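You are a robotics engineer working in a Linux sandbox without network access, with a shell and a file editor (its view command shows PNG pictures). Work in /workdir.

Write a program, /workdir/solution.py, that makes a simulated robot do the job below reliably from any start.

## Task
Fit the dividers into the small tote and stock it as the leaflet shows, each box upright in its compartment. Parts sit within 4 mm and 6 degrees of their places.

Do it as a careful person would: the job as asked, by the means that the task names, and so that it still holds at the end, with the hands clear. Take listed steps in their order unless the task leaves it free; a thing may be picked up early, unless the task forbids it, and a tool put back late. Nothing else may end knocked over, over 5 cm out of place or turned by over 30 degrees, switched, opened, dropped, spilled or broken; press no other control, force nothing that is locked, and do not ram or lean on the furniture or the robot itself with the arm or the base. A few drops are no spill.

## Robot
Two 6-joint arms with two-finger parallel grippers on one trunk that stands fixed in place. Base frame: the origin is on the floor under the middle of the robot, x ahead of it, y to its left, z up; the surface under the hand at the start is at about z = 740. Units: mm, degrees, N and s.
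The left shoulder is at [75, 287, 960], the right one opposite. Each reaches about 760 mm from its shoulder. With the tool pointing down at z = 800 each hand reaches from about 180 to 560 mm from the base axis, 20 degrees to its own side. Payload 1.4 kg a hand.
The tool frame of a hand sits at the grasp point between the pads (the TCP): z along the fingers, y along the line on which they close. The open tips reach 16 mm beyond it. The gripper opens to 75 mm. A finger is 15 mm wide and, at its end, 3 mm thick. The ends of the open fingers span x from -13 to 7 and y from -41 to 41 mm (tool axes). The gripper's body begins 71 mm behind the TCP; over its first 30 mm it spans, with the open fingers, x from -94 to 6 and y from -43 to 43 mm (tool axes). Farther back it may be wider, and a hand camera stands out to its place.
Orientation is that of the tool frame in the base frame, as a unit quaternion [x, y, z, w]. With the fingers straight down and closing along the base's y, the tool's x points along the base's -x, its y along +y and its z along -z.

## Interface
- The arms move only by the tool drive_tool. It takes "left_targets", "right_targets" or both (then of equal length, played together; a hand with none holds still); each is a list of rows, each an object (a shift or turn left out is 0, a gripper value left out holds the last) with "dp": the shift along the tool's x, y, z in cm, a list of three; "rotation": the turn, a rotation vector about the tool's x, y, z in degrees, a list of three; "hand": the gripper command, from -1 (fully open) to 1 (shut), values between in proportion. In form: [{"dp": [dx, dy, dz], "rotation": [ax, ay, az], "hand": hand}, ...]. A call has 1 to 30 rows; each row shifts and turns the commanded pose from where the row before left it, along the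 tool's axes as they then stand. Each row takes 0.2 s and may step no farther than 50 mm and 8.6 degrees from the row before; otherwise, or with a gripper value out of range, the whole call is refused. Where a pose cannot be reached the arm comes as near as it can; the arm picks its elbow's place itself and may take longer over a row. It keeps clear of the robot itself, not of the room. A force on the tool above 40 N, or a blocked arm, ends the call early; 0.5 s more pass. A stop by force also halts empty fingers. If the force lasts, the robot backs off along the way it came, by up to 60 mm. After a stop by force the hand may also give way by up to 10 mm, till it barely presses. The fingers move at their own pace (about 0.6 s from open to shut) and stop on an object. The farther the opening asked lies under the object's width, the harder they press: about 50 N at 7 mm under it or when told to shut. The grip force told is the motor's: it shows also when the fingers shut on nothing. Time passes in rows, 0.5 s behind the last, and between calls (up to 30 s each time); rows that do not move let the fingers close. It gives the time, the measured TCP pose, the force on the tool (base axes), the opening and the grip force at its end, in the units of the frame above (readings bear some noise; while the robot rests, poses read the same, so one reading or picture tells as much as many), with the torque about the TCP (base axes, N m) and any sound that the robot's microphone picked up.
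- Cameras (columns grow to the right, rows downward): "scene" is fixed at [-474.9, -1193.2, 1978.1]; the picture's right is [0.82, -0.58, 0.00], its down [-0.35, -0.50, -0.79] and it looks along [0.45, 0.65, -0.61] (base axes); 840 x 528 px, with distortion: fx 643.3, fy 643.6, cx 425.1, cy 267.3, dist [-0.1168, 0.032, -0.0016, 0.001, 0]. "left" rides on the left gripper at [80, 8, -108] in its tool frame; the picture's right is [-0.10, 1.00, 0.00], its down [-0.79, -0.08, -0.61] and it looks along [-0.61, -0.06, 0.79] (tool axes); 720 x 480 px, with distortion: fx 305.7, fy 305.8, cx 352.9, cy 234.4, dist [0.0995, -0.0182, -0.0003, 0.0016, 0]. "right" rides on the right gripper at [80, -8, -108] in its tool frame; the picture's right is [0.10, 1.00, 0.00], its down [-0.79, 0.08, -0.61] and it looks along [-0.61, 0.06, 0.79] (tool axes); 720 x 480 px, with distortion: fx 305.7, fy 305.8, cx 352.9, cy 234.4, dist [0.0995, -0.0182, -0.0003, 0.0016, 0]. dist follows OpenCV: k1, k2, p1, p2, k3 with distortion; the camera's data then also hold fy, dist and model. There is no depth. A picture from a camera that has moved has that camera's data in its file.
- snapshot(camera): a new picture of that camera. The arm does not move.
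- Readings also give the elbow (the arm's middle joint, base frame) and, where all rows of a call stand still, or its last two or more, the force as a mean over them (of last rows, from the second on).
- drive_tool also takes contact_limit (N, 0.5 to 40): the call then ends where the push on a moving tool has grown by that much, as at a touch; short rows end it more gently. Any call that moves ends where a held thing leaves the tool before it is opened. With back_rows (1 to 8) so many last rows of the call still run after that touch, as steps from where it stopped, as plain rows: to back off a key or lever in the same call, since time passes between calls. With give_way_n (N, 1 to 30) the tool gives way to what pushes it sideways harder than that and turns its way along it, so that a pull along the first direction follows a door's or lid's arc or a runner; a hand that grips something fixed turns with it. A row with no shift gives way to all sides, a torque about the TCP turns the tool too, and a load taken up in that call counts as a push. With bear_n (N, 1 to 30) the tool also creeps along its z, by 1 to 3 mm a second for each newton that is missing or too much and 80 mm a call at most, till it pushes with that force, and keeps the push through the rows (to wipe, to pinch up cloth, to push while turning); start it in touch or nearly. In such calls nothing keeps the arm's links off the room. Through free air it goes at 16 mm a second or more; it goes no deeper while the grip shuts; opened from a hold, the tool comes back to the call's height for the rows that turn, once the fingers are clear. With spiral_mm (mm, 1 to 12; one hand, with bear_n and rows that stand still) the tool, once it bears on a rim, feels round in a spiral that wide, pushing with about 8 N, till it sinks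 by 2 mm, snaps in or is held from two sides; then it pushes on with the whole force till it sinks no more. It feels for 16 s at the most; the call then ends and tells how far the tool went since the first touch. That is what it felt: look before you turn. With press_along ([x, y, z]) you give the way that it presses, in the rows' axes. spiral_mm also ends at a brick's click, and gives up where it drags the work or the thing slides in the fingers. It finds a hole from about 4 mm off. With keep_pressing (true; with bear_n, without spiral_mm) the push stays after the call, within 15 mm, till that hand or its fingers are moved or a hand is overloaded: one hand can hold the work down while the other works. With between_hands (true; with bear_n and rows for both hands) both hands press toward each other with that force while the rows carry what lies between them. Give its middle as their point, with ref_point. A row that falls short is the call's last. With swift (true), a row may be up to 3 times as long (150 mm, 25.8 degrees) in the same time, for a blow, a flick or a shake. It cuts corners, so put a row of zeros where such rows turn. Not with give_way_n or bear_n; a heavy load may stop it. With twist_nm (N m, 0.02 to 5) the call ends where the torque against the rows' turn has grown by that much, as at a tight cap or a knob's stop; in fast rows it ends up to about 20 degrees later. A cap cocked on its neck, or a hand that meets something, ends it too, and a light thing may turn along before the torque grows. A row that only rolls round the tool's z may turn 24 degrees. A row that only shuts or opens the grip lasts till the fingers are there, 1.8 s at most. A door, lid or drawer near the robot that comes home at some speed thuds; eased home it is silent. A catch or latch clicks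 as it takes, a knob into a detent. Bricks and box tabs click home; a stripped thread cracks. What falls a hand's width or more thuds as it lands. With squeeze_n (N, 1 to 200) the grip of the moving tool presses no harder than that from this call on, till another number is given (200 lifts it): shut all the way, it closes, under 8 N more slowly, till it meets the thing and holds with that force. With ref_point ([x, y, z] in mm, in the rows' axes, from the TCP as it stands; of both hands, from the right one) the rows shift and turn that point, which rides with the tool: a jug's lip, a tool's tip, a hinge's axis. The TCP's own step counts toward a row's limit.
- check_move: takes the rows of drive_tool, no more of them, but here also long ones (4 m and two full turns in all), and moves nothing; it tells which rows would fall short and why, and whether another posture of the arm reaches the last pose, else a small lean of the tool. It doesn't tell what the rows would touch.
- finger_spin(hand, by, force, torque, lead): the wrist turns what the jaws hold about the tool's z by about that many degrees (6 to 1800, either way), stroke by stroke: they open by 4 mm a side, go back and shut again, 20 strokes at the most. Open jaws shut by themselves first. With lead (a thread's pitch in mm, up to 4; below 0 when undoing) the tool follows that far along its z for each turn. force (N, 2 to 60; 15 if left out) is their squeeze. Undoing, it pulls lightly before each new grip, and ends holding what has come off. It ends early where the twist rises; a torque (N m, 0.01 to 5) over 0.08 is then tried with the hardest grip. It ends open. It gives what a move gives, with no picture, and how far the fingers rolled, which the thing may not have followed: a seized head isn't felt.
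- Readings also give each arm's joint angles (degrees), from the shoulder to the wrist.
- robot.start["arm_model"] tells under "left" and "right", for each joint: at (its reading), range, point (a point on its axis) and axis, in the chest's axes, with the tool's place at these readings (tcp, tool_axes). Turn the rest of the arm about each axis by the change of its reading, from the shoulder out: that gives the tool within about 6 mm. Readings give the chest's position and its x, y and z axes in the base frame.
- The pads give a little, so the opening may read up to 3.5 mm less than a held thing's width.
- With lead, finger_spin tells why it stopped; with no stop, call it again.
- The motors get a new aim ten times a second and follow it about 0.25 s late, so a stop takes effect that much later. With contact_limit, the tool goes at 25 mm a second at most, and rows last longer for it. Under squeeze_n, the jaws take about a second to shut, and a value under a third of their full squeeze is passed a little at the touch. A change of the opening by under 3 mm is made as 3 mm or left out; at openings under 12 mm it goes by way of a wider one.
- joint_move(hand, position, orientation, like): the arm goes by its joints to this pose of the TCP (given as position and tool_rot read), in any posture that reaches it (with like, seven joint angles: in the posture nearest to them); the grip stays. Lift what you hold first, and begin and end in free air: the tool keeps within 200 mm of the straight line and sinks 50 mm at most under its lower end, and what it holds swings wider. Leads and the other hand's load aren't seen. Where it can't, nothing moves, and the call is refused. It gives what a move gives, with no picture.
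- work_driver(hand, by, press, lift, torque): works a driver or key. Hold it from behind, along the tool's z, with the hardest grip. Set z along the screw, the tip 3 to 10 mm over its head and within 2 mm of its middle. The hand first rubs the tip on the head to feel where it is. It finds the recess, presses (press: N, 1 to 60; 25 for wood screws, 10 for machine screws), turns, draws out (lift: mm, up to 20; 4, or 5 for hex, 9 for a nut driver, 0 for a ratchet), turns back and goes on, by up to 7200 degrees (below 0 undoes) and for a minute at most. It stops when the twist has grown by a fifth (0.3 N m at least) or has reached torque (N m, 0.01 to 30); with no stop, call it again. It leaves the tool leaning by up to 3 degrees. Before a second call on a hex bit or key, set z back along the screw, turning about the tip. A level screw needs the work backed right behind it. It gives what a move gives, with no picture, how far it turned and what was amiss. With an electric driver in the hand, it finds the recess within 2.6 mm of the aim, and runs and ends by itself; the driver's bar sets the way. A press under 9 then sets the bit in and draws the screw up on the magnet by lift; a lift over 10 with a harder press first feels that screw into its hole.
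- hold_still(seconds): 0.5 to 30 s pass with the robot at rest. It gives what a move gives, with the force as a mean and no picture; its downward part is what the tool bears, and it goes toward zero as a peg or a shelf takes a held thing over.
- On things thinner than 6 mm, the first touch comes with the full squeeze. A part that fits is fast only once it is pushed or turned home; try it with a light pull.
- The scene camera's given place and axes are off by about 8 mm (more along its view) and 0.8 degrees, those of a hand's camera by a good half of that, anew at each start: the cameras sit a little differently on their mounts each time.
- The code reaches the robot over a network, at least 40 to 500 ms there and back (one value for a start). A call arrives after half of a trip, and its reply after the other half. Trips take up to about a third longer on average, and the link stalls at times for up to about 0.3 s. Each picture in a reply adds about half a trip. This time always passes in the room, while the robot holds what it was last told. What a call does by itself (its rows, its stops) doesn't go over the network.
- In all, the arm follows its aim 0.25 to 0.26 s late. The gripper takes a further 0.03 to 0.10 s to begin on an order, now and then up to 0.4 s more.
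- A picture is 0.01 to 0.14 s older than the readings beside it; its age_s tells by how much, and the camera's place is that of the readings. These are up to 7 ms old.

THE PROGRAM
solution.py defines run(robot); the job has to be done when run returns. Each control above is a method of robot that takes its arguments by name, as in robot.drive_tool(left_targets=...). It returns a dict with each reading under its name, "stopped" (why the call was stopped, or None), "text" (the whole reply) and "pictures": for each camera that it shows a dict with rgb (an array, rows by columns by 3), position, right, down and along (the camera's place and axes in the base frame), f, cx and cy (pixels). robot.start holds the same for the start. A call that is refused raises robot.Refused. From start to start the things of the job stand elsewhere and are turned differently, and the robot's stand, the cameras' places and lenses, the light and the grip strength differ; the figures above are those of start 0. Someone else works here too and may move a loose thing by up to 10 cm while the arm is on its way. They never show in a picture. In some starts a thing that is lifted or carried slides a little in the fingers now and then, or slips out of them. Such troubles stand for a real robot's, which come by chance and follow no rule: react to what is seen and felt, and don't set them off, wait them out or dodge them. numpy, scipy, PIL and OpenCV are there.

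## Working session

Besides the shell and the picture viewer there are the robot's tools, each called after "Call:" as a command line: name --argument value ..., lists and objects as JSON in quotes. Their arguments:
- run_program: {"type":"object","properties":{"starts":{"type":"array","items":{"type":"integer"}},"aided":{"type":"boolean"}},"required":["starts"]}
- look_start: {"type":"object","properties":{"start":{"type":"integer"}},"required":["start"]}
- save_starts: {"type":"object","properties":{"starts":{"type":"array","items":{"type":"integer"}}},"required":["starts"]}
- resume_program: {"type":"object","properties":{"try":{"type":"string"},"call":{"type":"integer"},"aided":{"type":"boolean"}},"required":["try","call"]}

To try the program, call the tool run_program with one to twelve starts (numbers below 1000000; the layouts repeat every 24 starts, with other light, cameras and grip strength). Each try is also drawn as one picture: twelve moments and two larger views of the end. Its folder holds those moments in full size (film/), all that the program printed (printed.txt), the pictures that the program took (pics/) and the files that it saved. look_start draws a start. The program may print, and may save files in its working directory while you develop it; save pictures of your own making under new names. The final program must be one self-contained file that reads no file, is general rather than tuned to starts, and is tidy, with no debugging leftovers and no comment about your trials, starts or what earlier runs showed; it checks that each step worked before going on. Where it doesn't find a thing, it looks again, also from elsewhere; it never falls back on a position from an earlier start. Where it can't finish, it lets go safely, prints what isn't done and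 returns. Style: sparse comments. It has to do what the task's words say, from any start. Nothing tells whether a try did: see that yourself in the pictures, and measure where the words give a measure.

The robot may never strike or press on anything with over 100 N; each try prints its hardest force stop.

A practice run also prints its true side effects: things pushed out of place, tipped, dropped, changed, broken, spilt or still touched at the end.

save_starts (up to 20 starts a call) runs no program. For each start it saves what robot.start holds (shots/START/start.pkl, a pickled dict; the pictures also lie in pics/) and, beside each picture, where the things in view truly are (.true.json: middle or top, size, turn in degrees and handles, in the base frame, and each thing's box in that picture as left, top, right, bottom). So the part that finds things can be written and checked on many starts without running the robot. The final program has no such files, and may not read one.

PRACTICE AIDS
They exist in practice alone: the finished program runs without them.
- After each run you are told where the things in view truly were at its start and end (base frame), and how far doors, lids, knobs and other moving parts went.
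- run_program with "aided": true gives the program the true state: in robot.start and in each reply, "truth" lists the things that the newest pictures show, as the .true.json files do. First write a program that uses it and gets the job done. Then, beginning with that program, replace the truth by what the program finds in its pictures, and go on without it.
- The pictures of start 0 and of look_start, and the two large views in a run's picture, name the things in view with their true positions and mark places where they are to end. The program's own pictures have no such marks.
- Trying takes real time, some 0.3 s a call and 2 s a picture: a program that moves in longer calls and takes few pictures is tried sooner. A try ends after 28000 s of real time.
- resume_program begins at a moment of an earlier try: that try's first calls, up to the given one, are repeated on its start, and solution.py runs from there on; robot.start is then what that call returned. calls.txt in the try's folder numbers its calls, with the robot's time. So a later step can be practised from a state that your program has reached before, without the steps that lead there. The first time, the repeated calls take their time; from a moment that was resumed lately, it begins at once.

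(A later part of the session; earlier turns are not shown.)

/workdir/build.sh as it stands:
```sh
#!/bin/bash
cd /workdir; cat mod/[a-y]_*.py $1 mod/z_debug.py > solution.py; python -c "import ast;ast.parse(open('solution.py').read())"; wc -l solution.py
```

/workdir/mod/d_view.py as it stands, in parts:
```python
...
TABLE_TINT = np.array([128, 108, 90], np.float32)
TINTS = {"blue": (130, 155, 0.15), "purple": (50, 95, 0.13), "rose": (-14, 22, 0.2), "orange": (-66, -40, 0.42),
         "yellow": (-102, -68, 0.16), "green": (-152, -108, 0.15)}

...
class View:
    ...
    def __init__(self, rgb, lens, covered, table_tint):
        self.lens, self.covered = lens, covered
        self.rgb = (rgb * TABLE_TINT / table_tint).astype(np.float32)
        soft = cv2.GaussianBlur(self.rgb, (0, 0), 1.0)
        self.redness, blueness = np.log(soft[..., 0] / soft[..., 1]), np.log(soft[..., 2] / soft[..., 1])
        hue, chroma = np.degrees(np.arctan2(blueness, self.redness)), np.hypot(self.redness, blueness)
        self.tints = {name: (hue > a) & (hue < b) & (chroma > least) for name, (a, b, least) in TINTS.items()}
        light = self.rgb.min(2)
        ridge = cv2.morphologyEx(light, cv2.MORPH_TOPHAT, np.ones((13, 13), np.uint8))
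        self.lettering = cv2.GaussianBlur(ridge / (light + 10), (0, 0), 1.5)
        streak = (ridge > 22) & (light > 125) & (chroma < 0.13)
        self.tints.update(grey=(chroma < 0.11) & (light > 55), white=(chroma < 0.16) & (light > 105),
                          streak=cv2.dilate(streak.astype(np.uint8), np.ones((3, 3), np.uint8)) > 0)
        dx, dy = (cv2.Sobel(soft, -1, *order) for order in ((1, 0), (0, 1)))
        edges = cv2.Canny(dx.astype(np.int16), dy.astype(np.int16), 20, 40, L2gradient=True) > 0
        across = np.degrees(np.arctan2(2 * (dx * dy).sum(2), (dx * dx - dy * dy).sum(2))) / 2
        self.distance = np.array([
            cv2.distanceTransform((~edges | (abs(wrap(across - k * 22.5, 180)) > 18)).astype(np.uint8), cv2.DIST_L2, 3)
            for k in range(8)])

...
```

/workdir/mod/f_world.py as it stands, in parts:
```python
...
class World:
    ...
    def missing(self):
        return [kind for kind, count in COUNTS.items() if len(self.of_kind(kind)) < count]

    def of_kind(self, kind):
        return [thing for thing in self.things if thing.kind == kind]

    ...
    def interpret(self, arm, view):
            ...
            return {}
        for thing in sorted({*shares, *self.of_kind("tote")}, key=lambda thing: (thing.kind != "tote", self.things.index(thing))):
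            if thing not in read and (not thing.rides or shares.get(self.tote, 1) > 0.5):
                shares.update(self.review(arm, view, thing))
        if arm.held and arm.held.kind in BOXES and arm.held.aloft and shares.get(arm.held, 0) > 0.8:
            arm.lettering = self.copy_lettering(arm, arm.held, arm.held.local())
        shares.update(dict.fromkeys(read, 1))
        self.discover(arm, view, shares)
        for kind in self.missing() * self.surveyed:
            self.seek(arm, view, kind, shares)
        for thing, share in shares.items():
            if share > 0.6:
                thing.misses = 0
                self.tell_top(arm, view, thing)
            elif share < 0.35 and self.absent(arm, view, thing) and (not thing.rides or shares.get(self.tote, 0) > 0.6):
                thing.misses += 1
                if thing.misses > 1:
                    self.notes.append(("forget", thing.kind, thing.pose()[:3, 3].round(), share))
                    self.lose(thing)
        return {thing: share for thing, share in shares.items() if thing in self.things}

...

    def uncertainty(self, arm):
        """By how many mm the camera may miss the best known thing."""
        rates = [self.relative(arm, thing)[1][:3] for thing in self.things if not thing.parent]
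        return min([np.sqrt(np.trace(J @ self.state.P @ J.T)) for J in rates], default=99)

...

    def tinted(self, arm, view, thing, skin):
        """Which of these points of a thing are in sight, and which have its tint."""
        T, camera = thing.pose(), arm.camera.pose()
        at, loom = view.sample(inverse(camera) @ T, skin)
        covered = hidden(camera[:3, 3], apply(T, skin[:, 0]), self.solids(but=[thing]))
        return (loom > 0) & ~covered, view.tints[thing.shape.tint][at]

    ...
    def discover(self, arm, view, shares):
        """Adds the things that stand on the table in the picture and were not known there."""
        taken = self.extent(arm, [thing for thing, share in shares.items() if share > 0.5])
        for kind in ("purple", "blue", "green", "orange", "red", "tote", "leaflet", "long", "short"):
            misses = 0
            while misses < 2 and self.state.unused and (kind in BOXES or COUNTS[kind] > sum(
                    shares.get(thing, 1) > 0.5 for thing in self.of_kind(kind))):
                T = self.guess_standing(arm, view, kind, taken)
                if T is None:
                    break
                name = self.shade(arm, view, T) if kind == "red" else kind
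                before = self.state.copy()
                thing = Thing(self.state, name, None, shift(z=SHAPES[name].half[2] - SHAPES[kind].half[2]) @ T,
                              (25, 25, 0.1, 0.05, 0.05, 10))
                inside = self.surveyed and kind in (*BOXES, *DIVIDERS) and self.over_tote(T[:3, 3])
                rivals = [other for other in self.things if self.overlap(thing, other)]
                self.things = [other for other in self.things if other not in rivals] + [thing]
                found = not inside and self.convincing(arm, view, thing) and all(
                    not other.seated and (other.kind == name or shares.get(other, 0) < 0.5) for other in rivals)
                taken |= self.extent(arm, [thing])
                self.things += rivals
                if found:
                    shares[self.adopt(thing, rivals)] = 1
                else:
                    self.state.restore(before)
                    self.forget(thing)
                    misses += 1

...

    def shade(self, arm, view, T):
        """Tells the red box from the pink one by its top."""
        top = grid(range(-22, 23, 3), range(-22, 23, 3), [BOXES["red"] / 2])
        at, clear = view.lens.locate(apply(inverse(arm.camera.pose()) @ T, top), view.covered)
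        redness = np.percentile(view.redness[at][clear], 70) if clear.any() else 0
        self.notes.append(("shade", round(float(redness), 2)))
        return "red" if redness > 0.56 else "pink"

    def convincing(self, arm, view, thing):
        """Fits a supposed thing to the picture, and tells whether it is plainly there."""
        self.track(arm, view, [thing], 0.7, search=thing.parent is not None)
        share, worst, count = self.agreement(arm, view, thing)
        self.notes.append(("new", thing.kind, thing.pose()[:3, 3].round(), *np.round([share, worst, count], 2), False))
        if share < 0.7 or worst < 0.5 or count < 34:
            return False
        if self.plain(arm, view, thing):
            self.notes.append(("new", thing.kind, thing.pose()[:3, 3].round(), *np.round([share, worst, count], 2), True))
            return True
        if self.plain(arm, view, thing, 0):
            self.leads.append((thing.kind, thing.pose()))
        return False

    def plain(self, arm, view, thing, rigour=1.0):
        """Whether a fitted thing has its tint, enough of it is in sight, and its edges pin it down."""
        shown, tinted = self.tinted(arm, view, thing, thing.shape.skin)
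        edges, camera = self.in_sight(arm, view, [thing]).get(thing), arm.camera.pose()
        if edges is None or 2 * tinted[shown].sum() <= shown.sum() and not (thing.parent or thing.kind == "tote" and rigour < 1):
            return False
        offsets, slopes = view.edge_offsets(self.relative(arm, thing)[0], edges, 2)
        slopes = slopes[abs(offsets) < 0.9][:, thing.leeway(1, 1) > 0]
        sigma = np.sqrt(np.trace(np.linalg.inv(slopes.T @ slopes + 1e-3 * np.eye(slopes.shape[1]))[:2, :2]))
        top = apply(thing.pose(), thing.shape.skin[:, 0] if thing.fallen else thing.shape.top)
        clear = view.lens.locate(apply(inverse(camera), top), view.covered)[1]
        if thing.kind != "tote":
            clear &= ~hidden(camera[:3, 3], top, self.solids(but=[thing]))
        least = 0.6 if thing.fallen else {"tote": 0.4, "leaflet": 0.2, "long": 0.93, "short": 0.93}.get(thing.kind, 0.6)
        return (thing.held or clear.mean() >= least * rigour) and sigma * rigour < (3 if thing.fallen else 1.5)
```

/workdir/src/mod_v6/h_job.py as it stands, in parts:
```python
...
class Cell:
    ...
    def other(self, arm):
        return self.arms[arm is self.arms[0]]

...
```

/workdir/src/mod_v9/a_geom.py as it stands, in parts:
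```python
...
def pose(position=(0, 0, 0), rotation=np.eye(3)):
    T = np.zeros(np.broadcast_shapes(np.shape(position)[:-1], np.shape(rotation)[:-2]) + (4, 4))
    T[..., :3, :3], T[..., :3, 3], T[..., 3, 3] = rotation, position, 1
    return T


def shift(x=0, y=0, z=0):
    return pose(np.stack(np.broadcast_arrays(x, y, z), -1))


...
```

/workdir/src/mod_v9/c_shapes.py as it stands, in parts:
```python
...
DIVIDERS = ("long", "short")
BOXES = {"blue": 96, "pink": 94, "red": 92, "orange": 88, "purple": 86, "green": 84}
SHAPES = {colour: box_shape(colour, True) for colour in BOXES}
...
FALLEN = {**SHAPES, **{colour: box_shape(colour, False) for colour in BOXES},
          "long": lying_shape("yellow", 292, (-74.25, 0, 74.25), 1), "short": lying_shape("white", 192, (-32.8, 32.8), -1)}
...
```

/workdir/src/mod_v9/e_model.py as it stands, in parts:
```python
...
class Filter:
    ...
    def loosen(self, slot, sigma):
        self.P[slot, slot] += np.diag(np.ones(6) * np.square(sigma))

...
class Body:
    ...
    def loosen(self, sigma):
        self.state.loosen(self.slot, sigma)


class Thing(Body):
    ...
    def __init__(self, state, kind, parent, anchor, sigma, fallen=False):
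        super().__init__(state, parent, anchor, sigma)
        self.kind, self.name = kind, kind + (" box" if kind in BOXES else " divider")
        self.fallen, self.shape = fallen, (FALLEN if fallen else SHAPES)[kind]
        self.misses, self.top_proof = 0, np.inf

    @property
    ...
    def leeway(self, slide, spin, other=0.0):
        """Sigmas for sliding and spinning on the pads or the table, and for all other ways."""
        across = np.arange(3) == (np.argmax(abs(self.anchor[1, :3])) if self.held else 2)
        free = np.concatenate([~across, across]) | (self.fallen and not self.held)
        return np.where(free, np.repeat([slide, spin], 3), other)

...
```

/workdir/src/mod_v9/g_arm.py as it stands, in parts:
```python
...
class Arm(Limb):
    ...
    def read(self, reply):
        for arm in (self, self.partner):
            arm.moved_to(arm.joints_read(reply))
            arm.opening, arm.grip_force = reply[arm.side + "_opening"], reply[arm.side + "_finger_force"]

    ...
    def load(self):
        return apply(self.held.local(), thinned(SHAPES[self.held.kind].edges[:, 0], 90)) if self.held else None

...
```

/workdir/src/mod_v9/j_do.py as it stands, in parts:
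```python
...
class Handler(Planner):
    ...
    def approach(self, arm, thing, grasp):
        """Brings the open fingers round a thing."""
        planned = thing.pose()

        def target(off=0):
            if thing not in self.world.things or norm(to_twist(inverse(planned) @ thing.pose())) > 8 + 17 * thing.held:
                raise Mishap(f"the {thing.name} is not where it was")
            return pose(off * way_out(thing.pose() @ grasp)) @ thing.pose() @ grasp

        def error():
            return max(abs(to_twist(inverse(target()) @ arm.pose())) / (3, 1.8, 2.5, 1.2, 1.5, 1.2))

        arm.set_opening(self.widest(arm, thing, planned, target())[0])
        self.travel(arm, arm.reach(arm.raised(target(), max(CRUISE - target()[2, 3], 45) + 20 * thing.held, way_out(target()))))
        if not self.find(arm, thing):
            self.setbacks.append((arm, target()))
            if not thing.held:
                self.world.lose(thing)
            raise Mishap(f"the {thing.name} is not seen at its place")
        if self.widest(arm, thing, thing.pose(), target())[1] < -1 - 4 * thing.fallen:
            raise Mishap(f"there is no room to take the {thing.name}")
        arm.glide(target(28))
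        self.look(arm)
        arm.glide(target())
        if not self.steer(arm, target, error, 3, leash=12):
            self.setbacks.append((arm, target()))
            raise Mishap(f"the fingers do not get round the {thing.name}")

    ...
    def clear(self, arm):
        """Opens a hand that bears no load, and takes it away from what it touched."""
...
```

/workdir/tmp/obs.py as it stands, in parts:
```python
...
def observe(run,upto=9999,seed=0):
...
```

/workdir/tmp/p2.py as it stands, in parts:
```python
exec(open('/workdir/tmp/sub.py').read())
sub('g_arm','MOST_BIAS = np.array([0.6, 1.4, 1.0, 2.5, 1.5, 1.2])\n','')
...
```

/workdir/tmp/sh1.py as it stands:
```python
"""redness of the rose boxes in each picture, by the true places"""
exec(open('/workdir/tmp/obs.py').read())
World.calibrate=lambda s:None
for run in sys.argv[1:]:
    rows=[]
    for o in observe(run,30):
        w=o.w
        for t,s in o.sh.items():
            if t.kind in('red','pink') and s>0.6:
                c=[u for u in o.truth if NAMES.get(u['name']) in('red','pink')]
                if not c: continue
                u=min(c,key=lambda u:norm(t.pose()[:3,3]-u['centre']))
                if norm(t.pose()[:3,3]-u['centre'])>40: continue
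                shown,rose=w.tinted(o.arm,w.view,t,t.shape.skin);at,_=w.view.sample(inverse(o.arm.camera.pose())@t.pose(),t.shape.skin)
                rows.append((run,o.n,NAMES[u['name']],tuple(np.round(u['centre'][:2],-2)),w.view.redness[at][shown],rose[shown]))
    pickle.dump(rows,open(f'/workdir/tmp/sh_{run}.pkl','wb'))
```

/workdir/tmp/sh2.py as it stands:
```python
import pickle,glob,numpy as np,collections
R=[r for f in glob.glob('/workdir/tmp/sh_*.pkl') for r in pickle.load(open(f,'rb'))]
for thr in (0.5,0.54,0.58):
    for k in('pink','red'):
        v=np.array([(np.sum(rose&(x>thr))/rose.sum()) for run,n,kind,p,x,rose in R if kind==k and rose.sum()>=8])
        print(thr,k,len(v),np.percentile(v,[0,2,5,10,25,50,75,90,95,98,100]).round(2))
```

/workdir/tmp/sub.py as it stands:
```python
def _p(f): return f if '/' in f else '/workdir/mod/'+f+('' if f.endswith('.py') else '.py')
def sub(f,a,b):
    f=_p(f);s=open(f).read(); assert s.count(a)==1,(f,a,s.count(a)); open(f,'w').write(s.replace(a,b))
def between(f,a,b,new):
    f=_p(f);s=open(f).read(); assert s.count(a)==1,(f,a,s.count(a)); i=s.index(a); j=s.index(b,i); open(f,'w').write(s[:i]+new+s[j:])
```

```bash
cd /workdir && cat > tmp/ed.py <<'E'
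exec(open('tmp/sub.py').read())
between('f_world','    def shade(','    def convincing(','')
sub('f_world','''                name = self.shade(arm, view, T) if kind == "red" else kind
''','')
sub('f_world','''                thing = Thing(self.state, name, None, shift(z=SHAPES[name].half[2] - SHAPES[kind].half[2]) @ T,
                              (25, 25, 0.1, 0.05, 0.05, 10))
''','''                thing = Thing(self.state, kind, None, T, (25, 25, 0.1, 0.05, 0.05, 10))
''')
sub('f_world','(other.kind == name or shares','(other.kind == kind or shares')
sub('f_world','''    def uncertainty(self''','''    def tell_shade(self, arm, view, box):
        """Tells red from pink by all pictures of a box so far, since glare pales the red in some."""
        (shown, rose), (_, deep) = (self.tinted(arm, view, box, box.shape.skin, tint) for tint in ("rose", "deep red"))
        box.redness = np.clip(box.redness + (deep - 0.12) @ (shown & rose), -20, 20)
        kind = "red" if box.redness > 0 else "pink"
        if kind != box.kind and abs(box.redness) > 0.5:
            self.notes.append(("SHADE", kind, box.pose()[:3, 3].round(), box.redness))
            box.anchor = shift(z=(BOXES[kind] - BOXES[box.kind]) / 2) @ box.anchor
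            box.kind, box.shape = kind, (FALLEN if box.fallen else SHAPES)[kind]
            box.loosen(box.leeway(2, 1))

    def uncertainty(self''')
sub('f_world','''        for kind in self.missing() * self.surveyed:
''','''        for thing, share in shares.items():
            if share > 0.6 and thing.shape.tint == "rose" and not thing.parent and thing in self.things:
                self.tell_shade(arm, view, thing)
        for kind in self.missing() * self.surveyed:
''')
sub('f_world','def tinted(self, arm, view, thing, skin):','def tinted(self, arm, view, thing, skin, tint=None):')
sub('f_world','view.tints[thing.shape.tint][at]','view.tints[tint or thing.shape.tint][at]')
sub('f_world','''        if edges is None or 2 * tinted[shown].sum() <= shown.sum() and not (thing.parent or thing.kind == "tote" and rigour < 1):
''','''        shaded = thing.held or thing.seated or thing.kind == "tote" and rigour < 1
        if edges is None or not shaded and 2 * tinted[shown].sum() <= shown.sum():
''')
sub('e_model','''        self.kind, self.name = kind, kind + (" box" if kind in BOXES else " divider")
        self.fallen, self.shape = fallen, (FALLEN if fallen else SHAPES)[kind]
        self.misses, self.top_proof = 0, np.inf
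''','''        self.kind, self.fallen, self.shape = kind, fallen, (FALLEN if fallen else SHAPES)[kind]
        self.misses, self.top_proof, self.redness = 0, np.inf, 0

    @property
    def name(self):
        return self.kind + (" box" if self.kind in BOXES else " divider")
''')
sub('d_view','''        self.redness, blueness = np.log(soft[..., 0] / soft[..., 1]), np.log(soft[..., 2] / soft[..., 1])
        hue, chroma = np.degrees(np.arctan2(blueness, self.redness)), np.hypot(self.redness, blueness)
''','''        redness, blueness = np.log(soft[..., 0] / soft[..., 1]), np.log(soft[..., 2] / soft[..., 1])
        hue, chroma = np.degrees(np.arctan2(blueness, redness)), np.hypot(redness, blueness)
''')
sub('d_view','''"rose": (-14, 22, 0.2), "orange": (-66, -40, 0.42),
         "yellow"''','''"rose": (-14, 22, 0.2), "deep red": (-14, 22, 0.51),
         "orange": (-66, -40, 0.42), "yellow"''')
sub('j_do','''        planned = thing.pose()

        def target(off=0):
            if thing not in self.world.things or norm''','''        kind, planned = thing.kind, thing.pose()

        def target(off=0):
            if thing not in self.world.of_kind(kind) or norm''')
E
python3 tmp/ed.py; grep -n "redness\|calibrate" mod/*.py | cut -c1-140; python3 tmp/sh2.py; ps aux | grep sh1 | head -3
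```

```text
mod/d_view.py:66:        redness, blueness = np.log(soft[..., 0] / soft[..., 1]), np.log(soft[..., 2] / soft[..., 1])
mod/d_view.py:67:        hue, chroma = np.degrees(np.arctan2(blueness, redness)), np.hypot(redness, blueness)
mod/e_model.py:70:        self.misses, self.top_proof, self.redness = 0, np.inf, 0
mod/f_world.py:33:        self.album, self.ignorance, self.calibrated = [], state.copy(), False
mod/f_world.py:150:        if not self.calibrated:
mod/f_world.py:203:    def calibrate(self):
mod/f_world.py:225:        self.album, self.calibrated = [], True
mod/f_world.py:272:        box.redness = np.clip(box.redness + (deep - 0.12) @ (shown & rose), -20, 20)
mod/f_world.py:273:        kind = "red" if box.redness > 0 else "pink"
mod/f_world.py:274:        if kind != box.kind and abs(box.redness) > 0.5:
mod/f_world.py:275:            self.notes.append(("SHADE", kind, box.pose()[:3, 3].round(), box.redness))
mod/h_job.py:109:                self.world.calibrate()
mod/h_job.py:110:            searching = self.world.calibrated
0.5 pink 21 [0. 0. 0. 0. 0. 0. 0. 0. 0. 0. 0.]
0.5 red 74 [0.22 0.3  0.31 0.4  0.53 0.6  0.64 0.7  0.74 0.78 0.92]
0.54 pink 21 [0. 0. 0. 0. 0. 0. 0. 0. 0. 0. 0.]
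0.54 red 74 [0.   0.18 0.25 0.35 0.44 0.55 0.6  0.64 0.71 0.77 0.92]
0.58 pink 21 [0. 0. 0. 0. 0. 0. 0. 0. 0. 0. 0.]
0.58 red 74 [0.   0.   0.17 0.21 0.39 0.5  0.56 0.58 0.68 0.72 0.92]
agent     9272  0.0  0.0   4320  2684 ?        S    07:47   0:00 grep sh1
```

```bash
cd /workdir && cat tmp/fin.py | head -40; OMP_NUM_THREADS=1 python3 tmp/fin.py 022_start150 022_start153 022_start155 022_start159 022_start162 2>&1 | cut -c1-260;  grep -h -E "RETRY|MISHAP|CORRECT|STOPPED|SOUND" runs/022_start1{45,47,50,53,55,59,62}/log.txt | cut -c1-150
```

```text
import sys,pickle,re,numpy as np
sys.path.insert(0,'/workdir/tmp')
exec(open('/workdir/tmp/lib.py').read().split('def overlay')[0])
for run in sys.argv[1:]:
    d=pickle.load(open(f'/workdir/runs/{run}/log.pkl','rb'));log=open(f'/workdir/runs/{run}/log.txt').read()
    S=[r['truth'] for n,k,r in d['calls'] if n=='snapshot' and r.get('truth')]
    est=[(m[0],np.array(m[1].split(),float)) for m in re.findall(r'FINAL (\w+) \[(.*?)\]',log)]
    out=[]
    if S:
        th={(t['name'],tuple(t['centre'])):t for s in S[-2:] for t in s}.values()
        tote=[t for t in th if 'tote' in t['name']][0];T=pose(tote['centre'])@turn(Z,wrap(tote['yaw']-90,180))
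        for kind,L in SLOTS:
            c=[t for t in th if NAMES.get(t['name'])==kind and norm(apply(inverse(T),np.array([t['centre']]))[0]-L[:3,3])<20]
            e=[v[:3]-L[:3,3] for k,v in est if k==kind and norm(v[:3]-L[:3,3])<20]
            p=(apply(inverse(T),np.array([c[0]['centre']]))[0]-L[:3,3]) if c else None
            out.append(f"{kind[:2]} "+(f"{p[0]:.0f},{p[1]:.0f}" if c else '?')+(f"({e[0][0]:.1f},{e[0][1]:.1f})" if e else '(?)'))
    print(run,*[f"{w}{log.count(w)}" for w in ('RETRY','MISHAP','CORRECT','forget','REFUSED','SOUND')],'\n  ',' '.join(out))
022_start150 RETRY1 MISHAP0 CORRECT1 forget0 REFUSED0 SOUND0 
   lo 1,0(0.6,0.4) lo 1,1(0.3,0.2) sh 1,0(0.2,-0.1) sh 1,0(0.1,0.0) sh 1,1(0.9,0.1) bl 2,0(1.8,0.0) bl 0,1(-0.1,1.0) pi -0,0(-0.2,0.5) re 1,-0(1.1,-0.6) or 1,1(0.8,0.6) pu -1,2(-1.6,1.3) re -0,-1(-0.1,-0.8) or 1,1(-0.3,0.7) pu 1,1(0.7,-0.2) gr 2,2(1.2,1.1) gr 
022_start153 RETRY0 MISHAP1 CORRECT0 forget1 REFUSED0 SOUND0 
   lo -1,-1(0.2,0.0) lo -1,-0(-0.0,0.5) sh -0,0(0.3,0.1) sh 0,0(0.2,0.0) sh -1,-0(-0.2,0.7) bl 0,0(0.7,0.7) bl -1,1(-0.6,1.1) pi -2,-0(-0.9,0.0) re -3,0(-1.4,0.1) or -1,-0(-0.9,-0.3) pu -0,-0(-0.0,0.3) re -2,-1(-0.5,-0.7) or -0,-0(-0.3,0.4) pu 0,0(0.2,0.3) gr 
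022_start155 RETRY0 MISHAP4 CORRECT2 forget2 REFUSED0 SOUND0 
   lo -0,-0(0.3,0.0) lo 0,0(0.1,-0.2) sh -1,0(0.0,-0.4) sh 0,-0(0.2,-0.1) sh -0,-0(0.4,-0.4) bl 1,-2(1.9,-1.4) bl -1,0(-0.3,0.3) pi 0,-1(0.9,-1.1) re 1,2(1.0,1.3) or -1,-1(-0.2,-1.2) pu 1,0(0.8,0.1) re -0,2(0.1,1.4) or 0,-1(0.6,-0.4) pu -0,-0(-0.5,-0.1) gr -2,
022_start159 RETRY0 MISHAP0 CORRECT0 forget0 REFUSED0 SOUND0 
   lo -1,0(0.1,0.0) lo -1,0(-0.2,-0.0) sh 0,0(-0.4,-0.2) sh 0,1(-0.3,0.4) sh -1,-0(-0.4,0.3) bl -1,1(0.3,0.2) bl -1,2(-0.1,1.5) pi -2,-1(-1.0,-1.0) re 0,0(0.1,0.4) or -1,-1(-0.1,-0.8) pu -1,-0(-0.6,0.4) re 0,-2(0.1,-1.0) or -2,-1(-1.3,-0.7) pu -1,-1(-0.9,-0.9)
022_start162 RETRY0 MISHAP0 CORRECT0 forget0 REFUSED0 SOUND0 
   lo 1,-1(0.3,0.0) lo 1,-0(0.5,-0.1) sh 1,0(0.3,-0.3) sh 1,0(-0.2,-0.8) sh 1,-1(0.2,-0.6) bl 0,-1(-0.2,-1.3) bl 1,-2(0.7,-1.7) pi -0,-1(0.2,-0.7) re 0,1(0.5,0.6) or 0,1(-0.8,0.5) pu 1,-1(0.3,-1.1) re 1,-1(1.2,-0.7) or -0,-1(-1.0,-0.7) pu 0,1(-0.6,0.2) gr -0,1
[ 47] MISHAP the long divider is not where it was
[103] MISHAP the short divider is not where it was
[274] CORRECT red 10.88 [-2.07  1.93 -0.26 -0.03 -0.25  0.12]
[180] CORRECT pink 2.25 [-2.45  1.5  -0.04 -0.02 -0.06  0.09]
[ 14] RETRY no free way for the right arm
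[195] CORRECT red 3.44 [-2.86  0.66 -0.12  0.01 -0.01 -0.15]
[159] MISHAP the red box is not where it was
[114] MISHAP the short divider is not where it was
[119] MISHAP the fingers do not get round the short divider
[198] MISHAP the blue box is not where it was
[223] MISHAP the pink box is not where it was
[261] CORRECT orange 10.94 [-2.67  0.91 -0.18 -0.   -0.18  0.06]
[281] CORRECT purple 8.0 [-2.28 -2.17 -0.19  0.   -0.02 -0.12]
```

```bash
cd /workdir && cat tmp/rel2.py; OMP_NUM_THREADS=1 python3 tmp/rel2.py 022_start145 022_start150 022_start155 2>&1 | cut -c1-200
```

```text
"""held estimate at release against truth (est - true), tool-forward/left/up"""
import sys,pickle,re,numpy as np
exec(open('/workdir/tmp/lib.py').read().split('def overlay')[0])
np.set_printoptions(precision=1,suppress=True,linewidth=220,sign=' ',floatmode='fixed')
def P(r,s): return pose(r[s+'_position'],Rotation.from_quat(r[s+'_tool_rot']).as_matrix())
rows=[]
for run in sys.argv[1:]:
    d=pickle.load(open(f'/workdir/runs/{run}/log.pkl','rb'));log=open(f'/workdir/runs/{run}/log.txt').read()
    down={int(m[0]):np.array(m[1].split(),float) for m in re.findall(r'\[ *(\d+)\] down \[(.*?)\]',log)}
    C=d['calls'];idx=[None,None,None]+[i for i,c in enumerate(C) if c[0]=='snapshot']
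    for n in down:
        i=idx[n];s=C[i][1]['camera'];r=C[i-1][2] if C[i-1][0]!='snapshot' else C[i-2][2]
        T0=P(r,s);y=unit(T0[:3,1]*[1,1,0]);f=np.cross(y,Z);f*=-np.sign(f@T0[:3,0]);B=np.c_[f,np.cross(Z,f),Z]
        tr=C[i][2]['truth'];a=min([u for u in tr if 'box' in u['name']],key=lambda u:norm(np.array(u['centre'])-T0[:3,3]+[0,0,35]))
        to=[u for u in tr if 'tote' in u['name']]
        if not to: continue
        T=pose(to[0]['centre'])@turn(Z,wrap(to[0]['yaw']-90,180));k=NAMES[a['name']]
        m=min([a['centre']-(T@L)[:3,3] for kk,L in SLOTS if kk==k],key=norm)
        if norm(m)>12: continue
        e=(down[n][:3]-m)@B
        rows.append((list(BOXES).index(k),np.degrees(np.arccos(-T0[2,2])),r[s+'_opening'],*e,a['tilt'],int(run[-3:]),n,s=='right'))
A=np.array(rows)
for c in range(6):
    x=A[A[:,0]==c];print(list(BOXES)[c],len(x),'open %.1f'%x[:,2].mean(),x[:,3:6].mean(0),x[:,3:6].std(0))
for a,b in((0,12),(12,25),(25,35),(35,45),(45,90)):
    x=A[(A[:,1]>=a)&(A[:,1]<b)];print('pitch',a,len(x),x[:,3:6].mean(0),x[:,3:6].std(0))
for a,b in((0,50),(50,50.6),(50.6,51),(51,51.4),(51.4,90)):
    x=A[(A[:,2]>=a)&(A[:,2]<b)]
    if len(x): print('open',a,len(x),x[:,3:6].mean(0),x[:,3:6].std(0))
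for r in np.unique(A[:,7]):
    x=A[A[:,7]==r];print('run',r,len(x),x[:,3:6].mean(0),x[:,3:6].std(0),'right',x[x[:,9]>0,3:6].mean(0),'left',x[x[:,9]==0,3:6].mean(0))
print(A[norm(A[:,3:5])>2.3])
blue 6 open 50.5 [-1.2  0.3  0.1] [ 1.0  0.4  0.8]
pink 3 open 50.5 [-0.3 -0.5 -0.2] [ 0.0  0.7  0.4]
red 9 open 51.2 [-0.4 -0.6  1.1] [ 0.8  1.1  1.5]
orange 7 open 51.1 [-0.4 -0.2 -0.3] [ 0.9  0.7  0.2]
purple 6 open 50.4 [-0.6 -0.3 -0.1] [ 0.6  0.4  0.3]
green 3 open 51.9 [-0.3 -0.0 -0.1] [ 1.1  0.6  0.2]
pitch 0 4 [-0.2 -0.5  2.0] [ 0.5  1.2  1.7]
pitch 12 5 [-0.1  0.2 -0.3] [ 0.5  0.2  0.2]
pitch 25 10 [-0.4 -0.1  0.1] [ 0.8  0.8  0.4]
pitch 35 9 [-0.8 -0.4  0.1] [ 1.0  0.7  0.7]
pitch 45 6 [-0.9 -0.5 -0.2] [ 1.1  0.6  0.3]
open 50 15 [-0.8 -0.1 -0.0] [ 0.9  0.6  0.6]
open 50.6 2 [-0.9 -0.4  0.4] [ 0.2  0.2  0.1]
open 51 12 [-0.3 -0.5 -0.0] [ 0.9  0.8  0.5]
open 51.4 5 [-0.1 -0.1  1.4] [ 0.9  1.1  1.9]
run 145.0 9 [-1.2 -0.6  0.1] [ 1.0  0.8  0.5] right [-0.8 -1.0 -0.2] left [-1.8  0.2  0.7]
run 150.0 12 [-0.6 -0.3  0.5] [ 0.7  0.7  1.2] right [-0.5 -0.3  0.6] left [-0.9 -0.2 -0.3]
run 155.0 13 [-0.1 -0.0  0.0] [ 0.6  0.7  1.0] right [-0.1 -0.1  0.2] left [ 0.4  0.7 -0.7]
[[  0.0  31.0  50.5  -2.4   0.9   0.8   0.0 145.0 207.0   0.0]
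 [  2.0  38.6  51.0  -2.0  -1.5   1.3   0.0 150.0 192.0   1.0]]
```

```bash
cd /workdir && python3 tmp/sh2.py; pkill -f sh1.py; rm -f runs/0{0,10,11,12,13,14,15,16,17}*/log.pkl; ./build.sh && rm -rf src/mod_v9 && cp -r mod src/mod_v9; cat > tmp/q.py <<'E'
exec(open('/workdir/tmp/obs.py').read())
for o in observe('022_start149',16):
    print(o.n,o.w.missing(),[k for k in o.w.notes if k[0]=='SHADE'])
E
OMP_NUM_THREADS=1 python3 tmp/q.py | cut -c1-200
```

```text
0.5 pink 30 [0. 0. 0. 0. 0. 0. 0. 0. 0. 0. 0.]
0.5 red 79 [0.22 0.3  0.31 0.41 0.53 0.6  0.64 0.7  0.74 0.78 0.92]
0.54 pink 30 [0. 0. 0. 0. 0. 0. 0. 0. 0. 0. 0.]
0.54 red 79 [0.   0.18 0.26 0.36 0.44 0.55 0.6  0.64 0.71 0.76 0.92]
0.58 pink 30 [0. 0. 0. 0. 0. 0. 0. 0. 0. 0. 0.]
0.58 red 79 [0.   0.   0.17 0.23 0.4  0.5  0.56 0.59 0.68 0.72 0.92]
2382 solution.py
1 ['tote', 'leaflet', 'long', 'short', 'blue', 'pink', 'red', 'orange', 'purple', 'green'] []
2 ['leaflet', 'long', 'short', 'blue', 'pink', 'orange', 'purple', 'green'] []
3 ['leaflet', 'long', 'short', 'blue'] [('SHADE', 'pink', array([ 605., -371.,  786.]), np.float64(-4.800000000000001))]
4 ['long', 'short', 'blue'] []
5 ['long', 'short', 'blue'] []
6 ['long', 'short', 'blue'] []
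7 ['long', 'short'] []
8 ['long'] []
9 ['long'] []
10 ['long'] [('SHADE', 'pink', array([ 600., -379.,  786.]), np.float64(-3.4799999999999995)), ('SHADE', 'pink', array([ 601., -381.,  786.]), np.float64(-3.5999999999999996)), ('SHADE', 'pink', array
11 ['long'] []
12 ['long'] []
13 ['long'] []
14 ['long'] []
15 ['long'] []
16 ['long'] []
```

```bash
cd /workdir && cat > tmp/ed.py <<'E'
exec(open('tmp/sub.py').read())
sub('f_world','''        least = 0.6 if thing.fallen else {"tote": 0.4, "leaflet": 0.2, "long": 0.93, "short": 0.93}.get(thing.kind, 0.6)
''','''        if thing.kind in DIVIDERS and not thing.fallen and rigour == 1:
            clear &= clear[:2].all() and clear[-2:].all()
        least = {"tote": 0.4, "leaflet": 0.2}.get(thing.kind, 0.6)
''')
E
python3 tmp/ed.py; cat > tmp/q.py <<'E'
exec(open('/workdir/tmp/obs.py').read())
np.set_printoptions(precision=0,suppress=True)
for run in sys.argv[1:]:
  for o in observe(run,14):
    if o.n in(10,14):
        T=[u for u in pickle.load(open(f'/workdir/runs/{run}/log.pkl','rb'))['start']['truth'] if 'divider' in u['name']] if o.n==10 else T
        E=[min([t.pose()[:3,3]-u['centre'] for u in T],key=norm)[:2] for t in o.w.things if t.kind in DIVIDERS]
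        print(run,o.n,o.w.missing(),*E,flush=True)
E
(OMP_NUM_THREADS=1 python3 tmp/q.py 022_start149 022_start159 022_start162 > tmp/o1.txt 2>&1 &); OMP_NUM_THREADS=1 python3 tmp/q.py 022_start150 022_start153 021_start133 | cut -c1-200; sleep 15; cat tmp/o1.txt
```

```text
022_start150 10 [] [ 2. -3.] [ 2. -3.] [ 6. -5.] [ 6. -5.] [ 6. -5.]
022_start150 14 [] [ 2. -2.] [ 2. -3.] [ 7. -5.] [ 6. -5.] [ 6. -4.]
022_start153 10 ['orange'] [7. 3.] [7. 2.] [3. 6.] [3. 6.] [3. 5.]
022_start153 14 [] [7. 3.] [7. 3.] [3. 6.] [4. 6.] [4. 5.]
021_start133 10 ['pink'] [-14.  -5.] [ -6. -13.] [ -5. -11.] [ -6. -11.] [-15.  -6.]
021_start133 14 ['pink'] [-14.  -5.] [ -6. -12.] [ -5. -11.] [ -6. -11.] [-14.  -6.]
022_start149 10 ['long', 'short'] [-11.   8.] [-10.   8.]
022_start149 14 ['short'] [-11.   8.] [-10.   8.] [-7.  4.] [-7.  4.]
022_start159 10 ['red'] [-8.  0.] [-7. -1.] [-8. -0.] [-6. -1.] [-9.  0.]
022_start159 14 [] [-9.  0.] [-7. -1.] [-8. -0.] [-6. -1.] [-9.  0.]
022_start162 10 ['long', 'short'] [5. 1.] [7. 1.]
022_start162 14 ['long'] [5. 1.] [7. 0.] [7. 1.] [7. 1.]
```

```bash
cd /workdir && cat > tmp/ed.py <<'E'
exec(open('tmp/sub.py').read())
sub('f_world','''        if thing.kind in DIVIDERS and not thing.fallen and rigour == 1:
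            clear &= clear[:2].all() and clear[-2:].all()
        least = {"tote": 0.4, "leaflet": 0.2}.get(thing.kind, 0.6)
''','''        end_hidden = thing.kind in DIVIDERS and not thing.fallen and not clear[[0, 1, -2, -1]].all()
        least = 0.93 if end_hidden else {"tote": 0.4, "leaflet": 0.2}.get(thing.kind, 0.6)
''')
E
python3 tmp/ed.py; ./build.sh && rm -rf src/mod_v9 && cp -r mod src/mod_v9
```

```text
2383 solution.py
```

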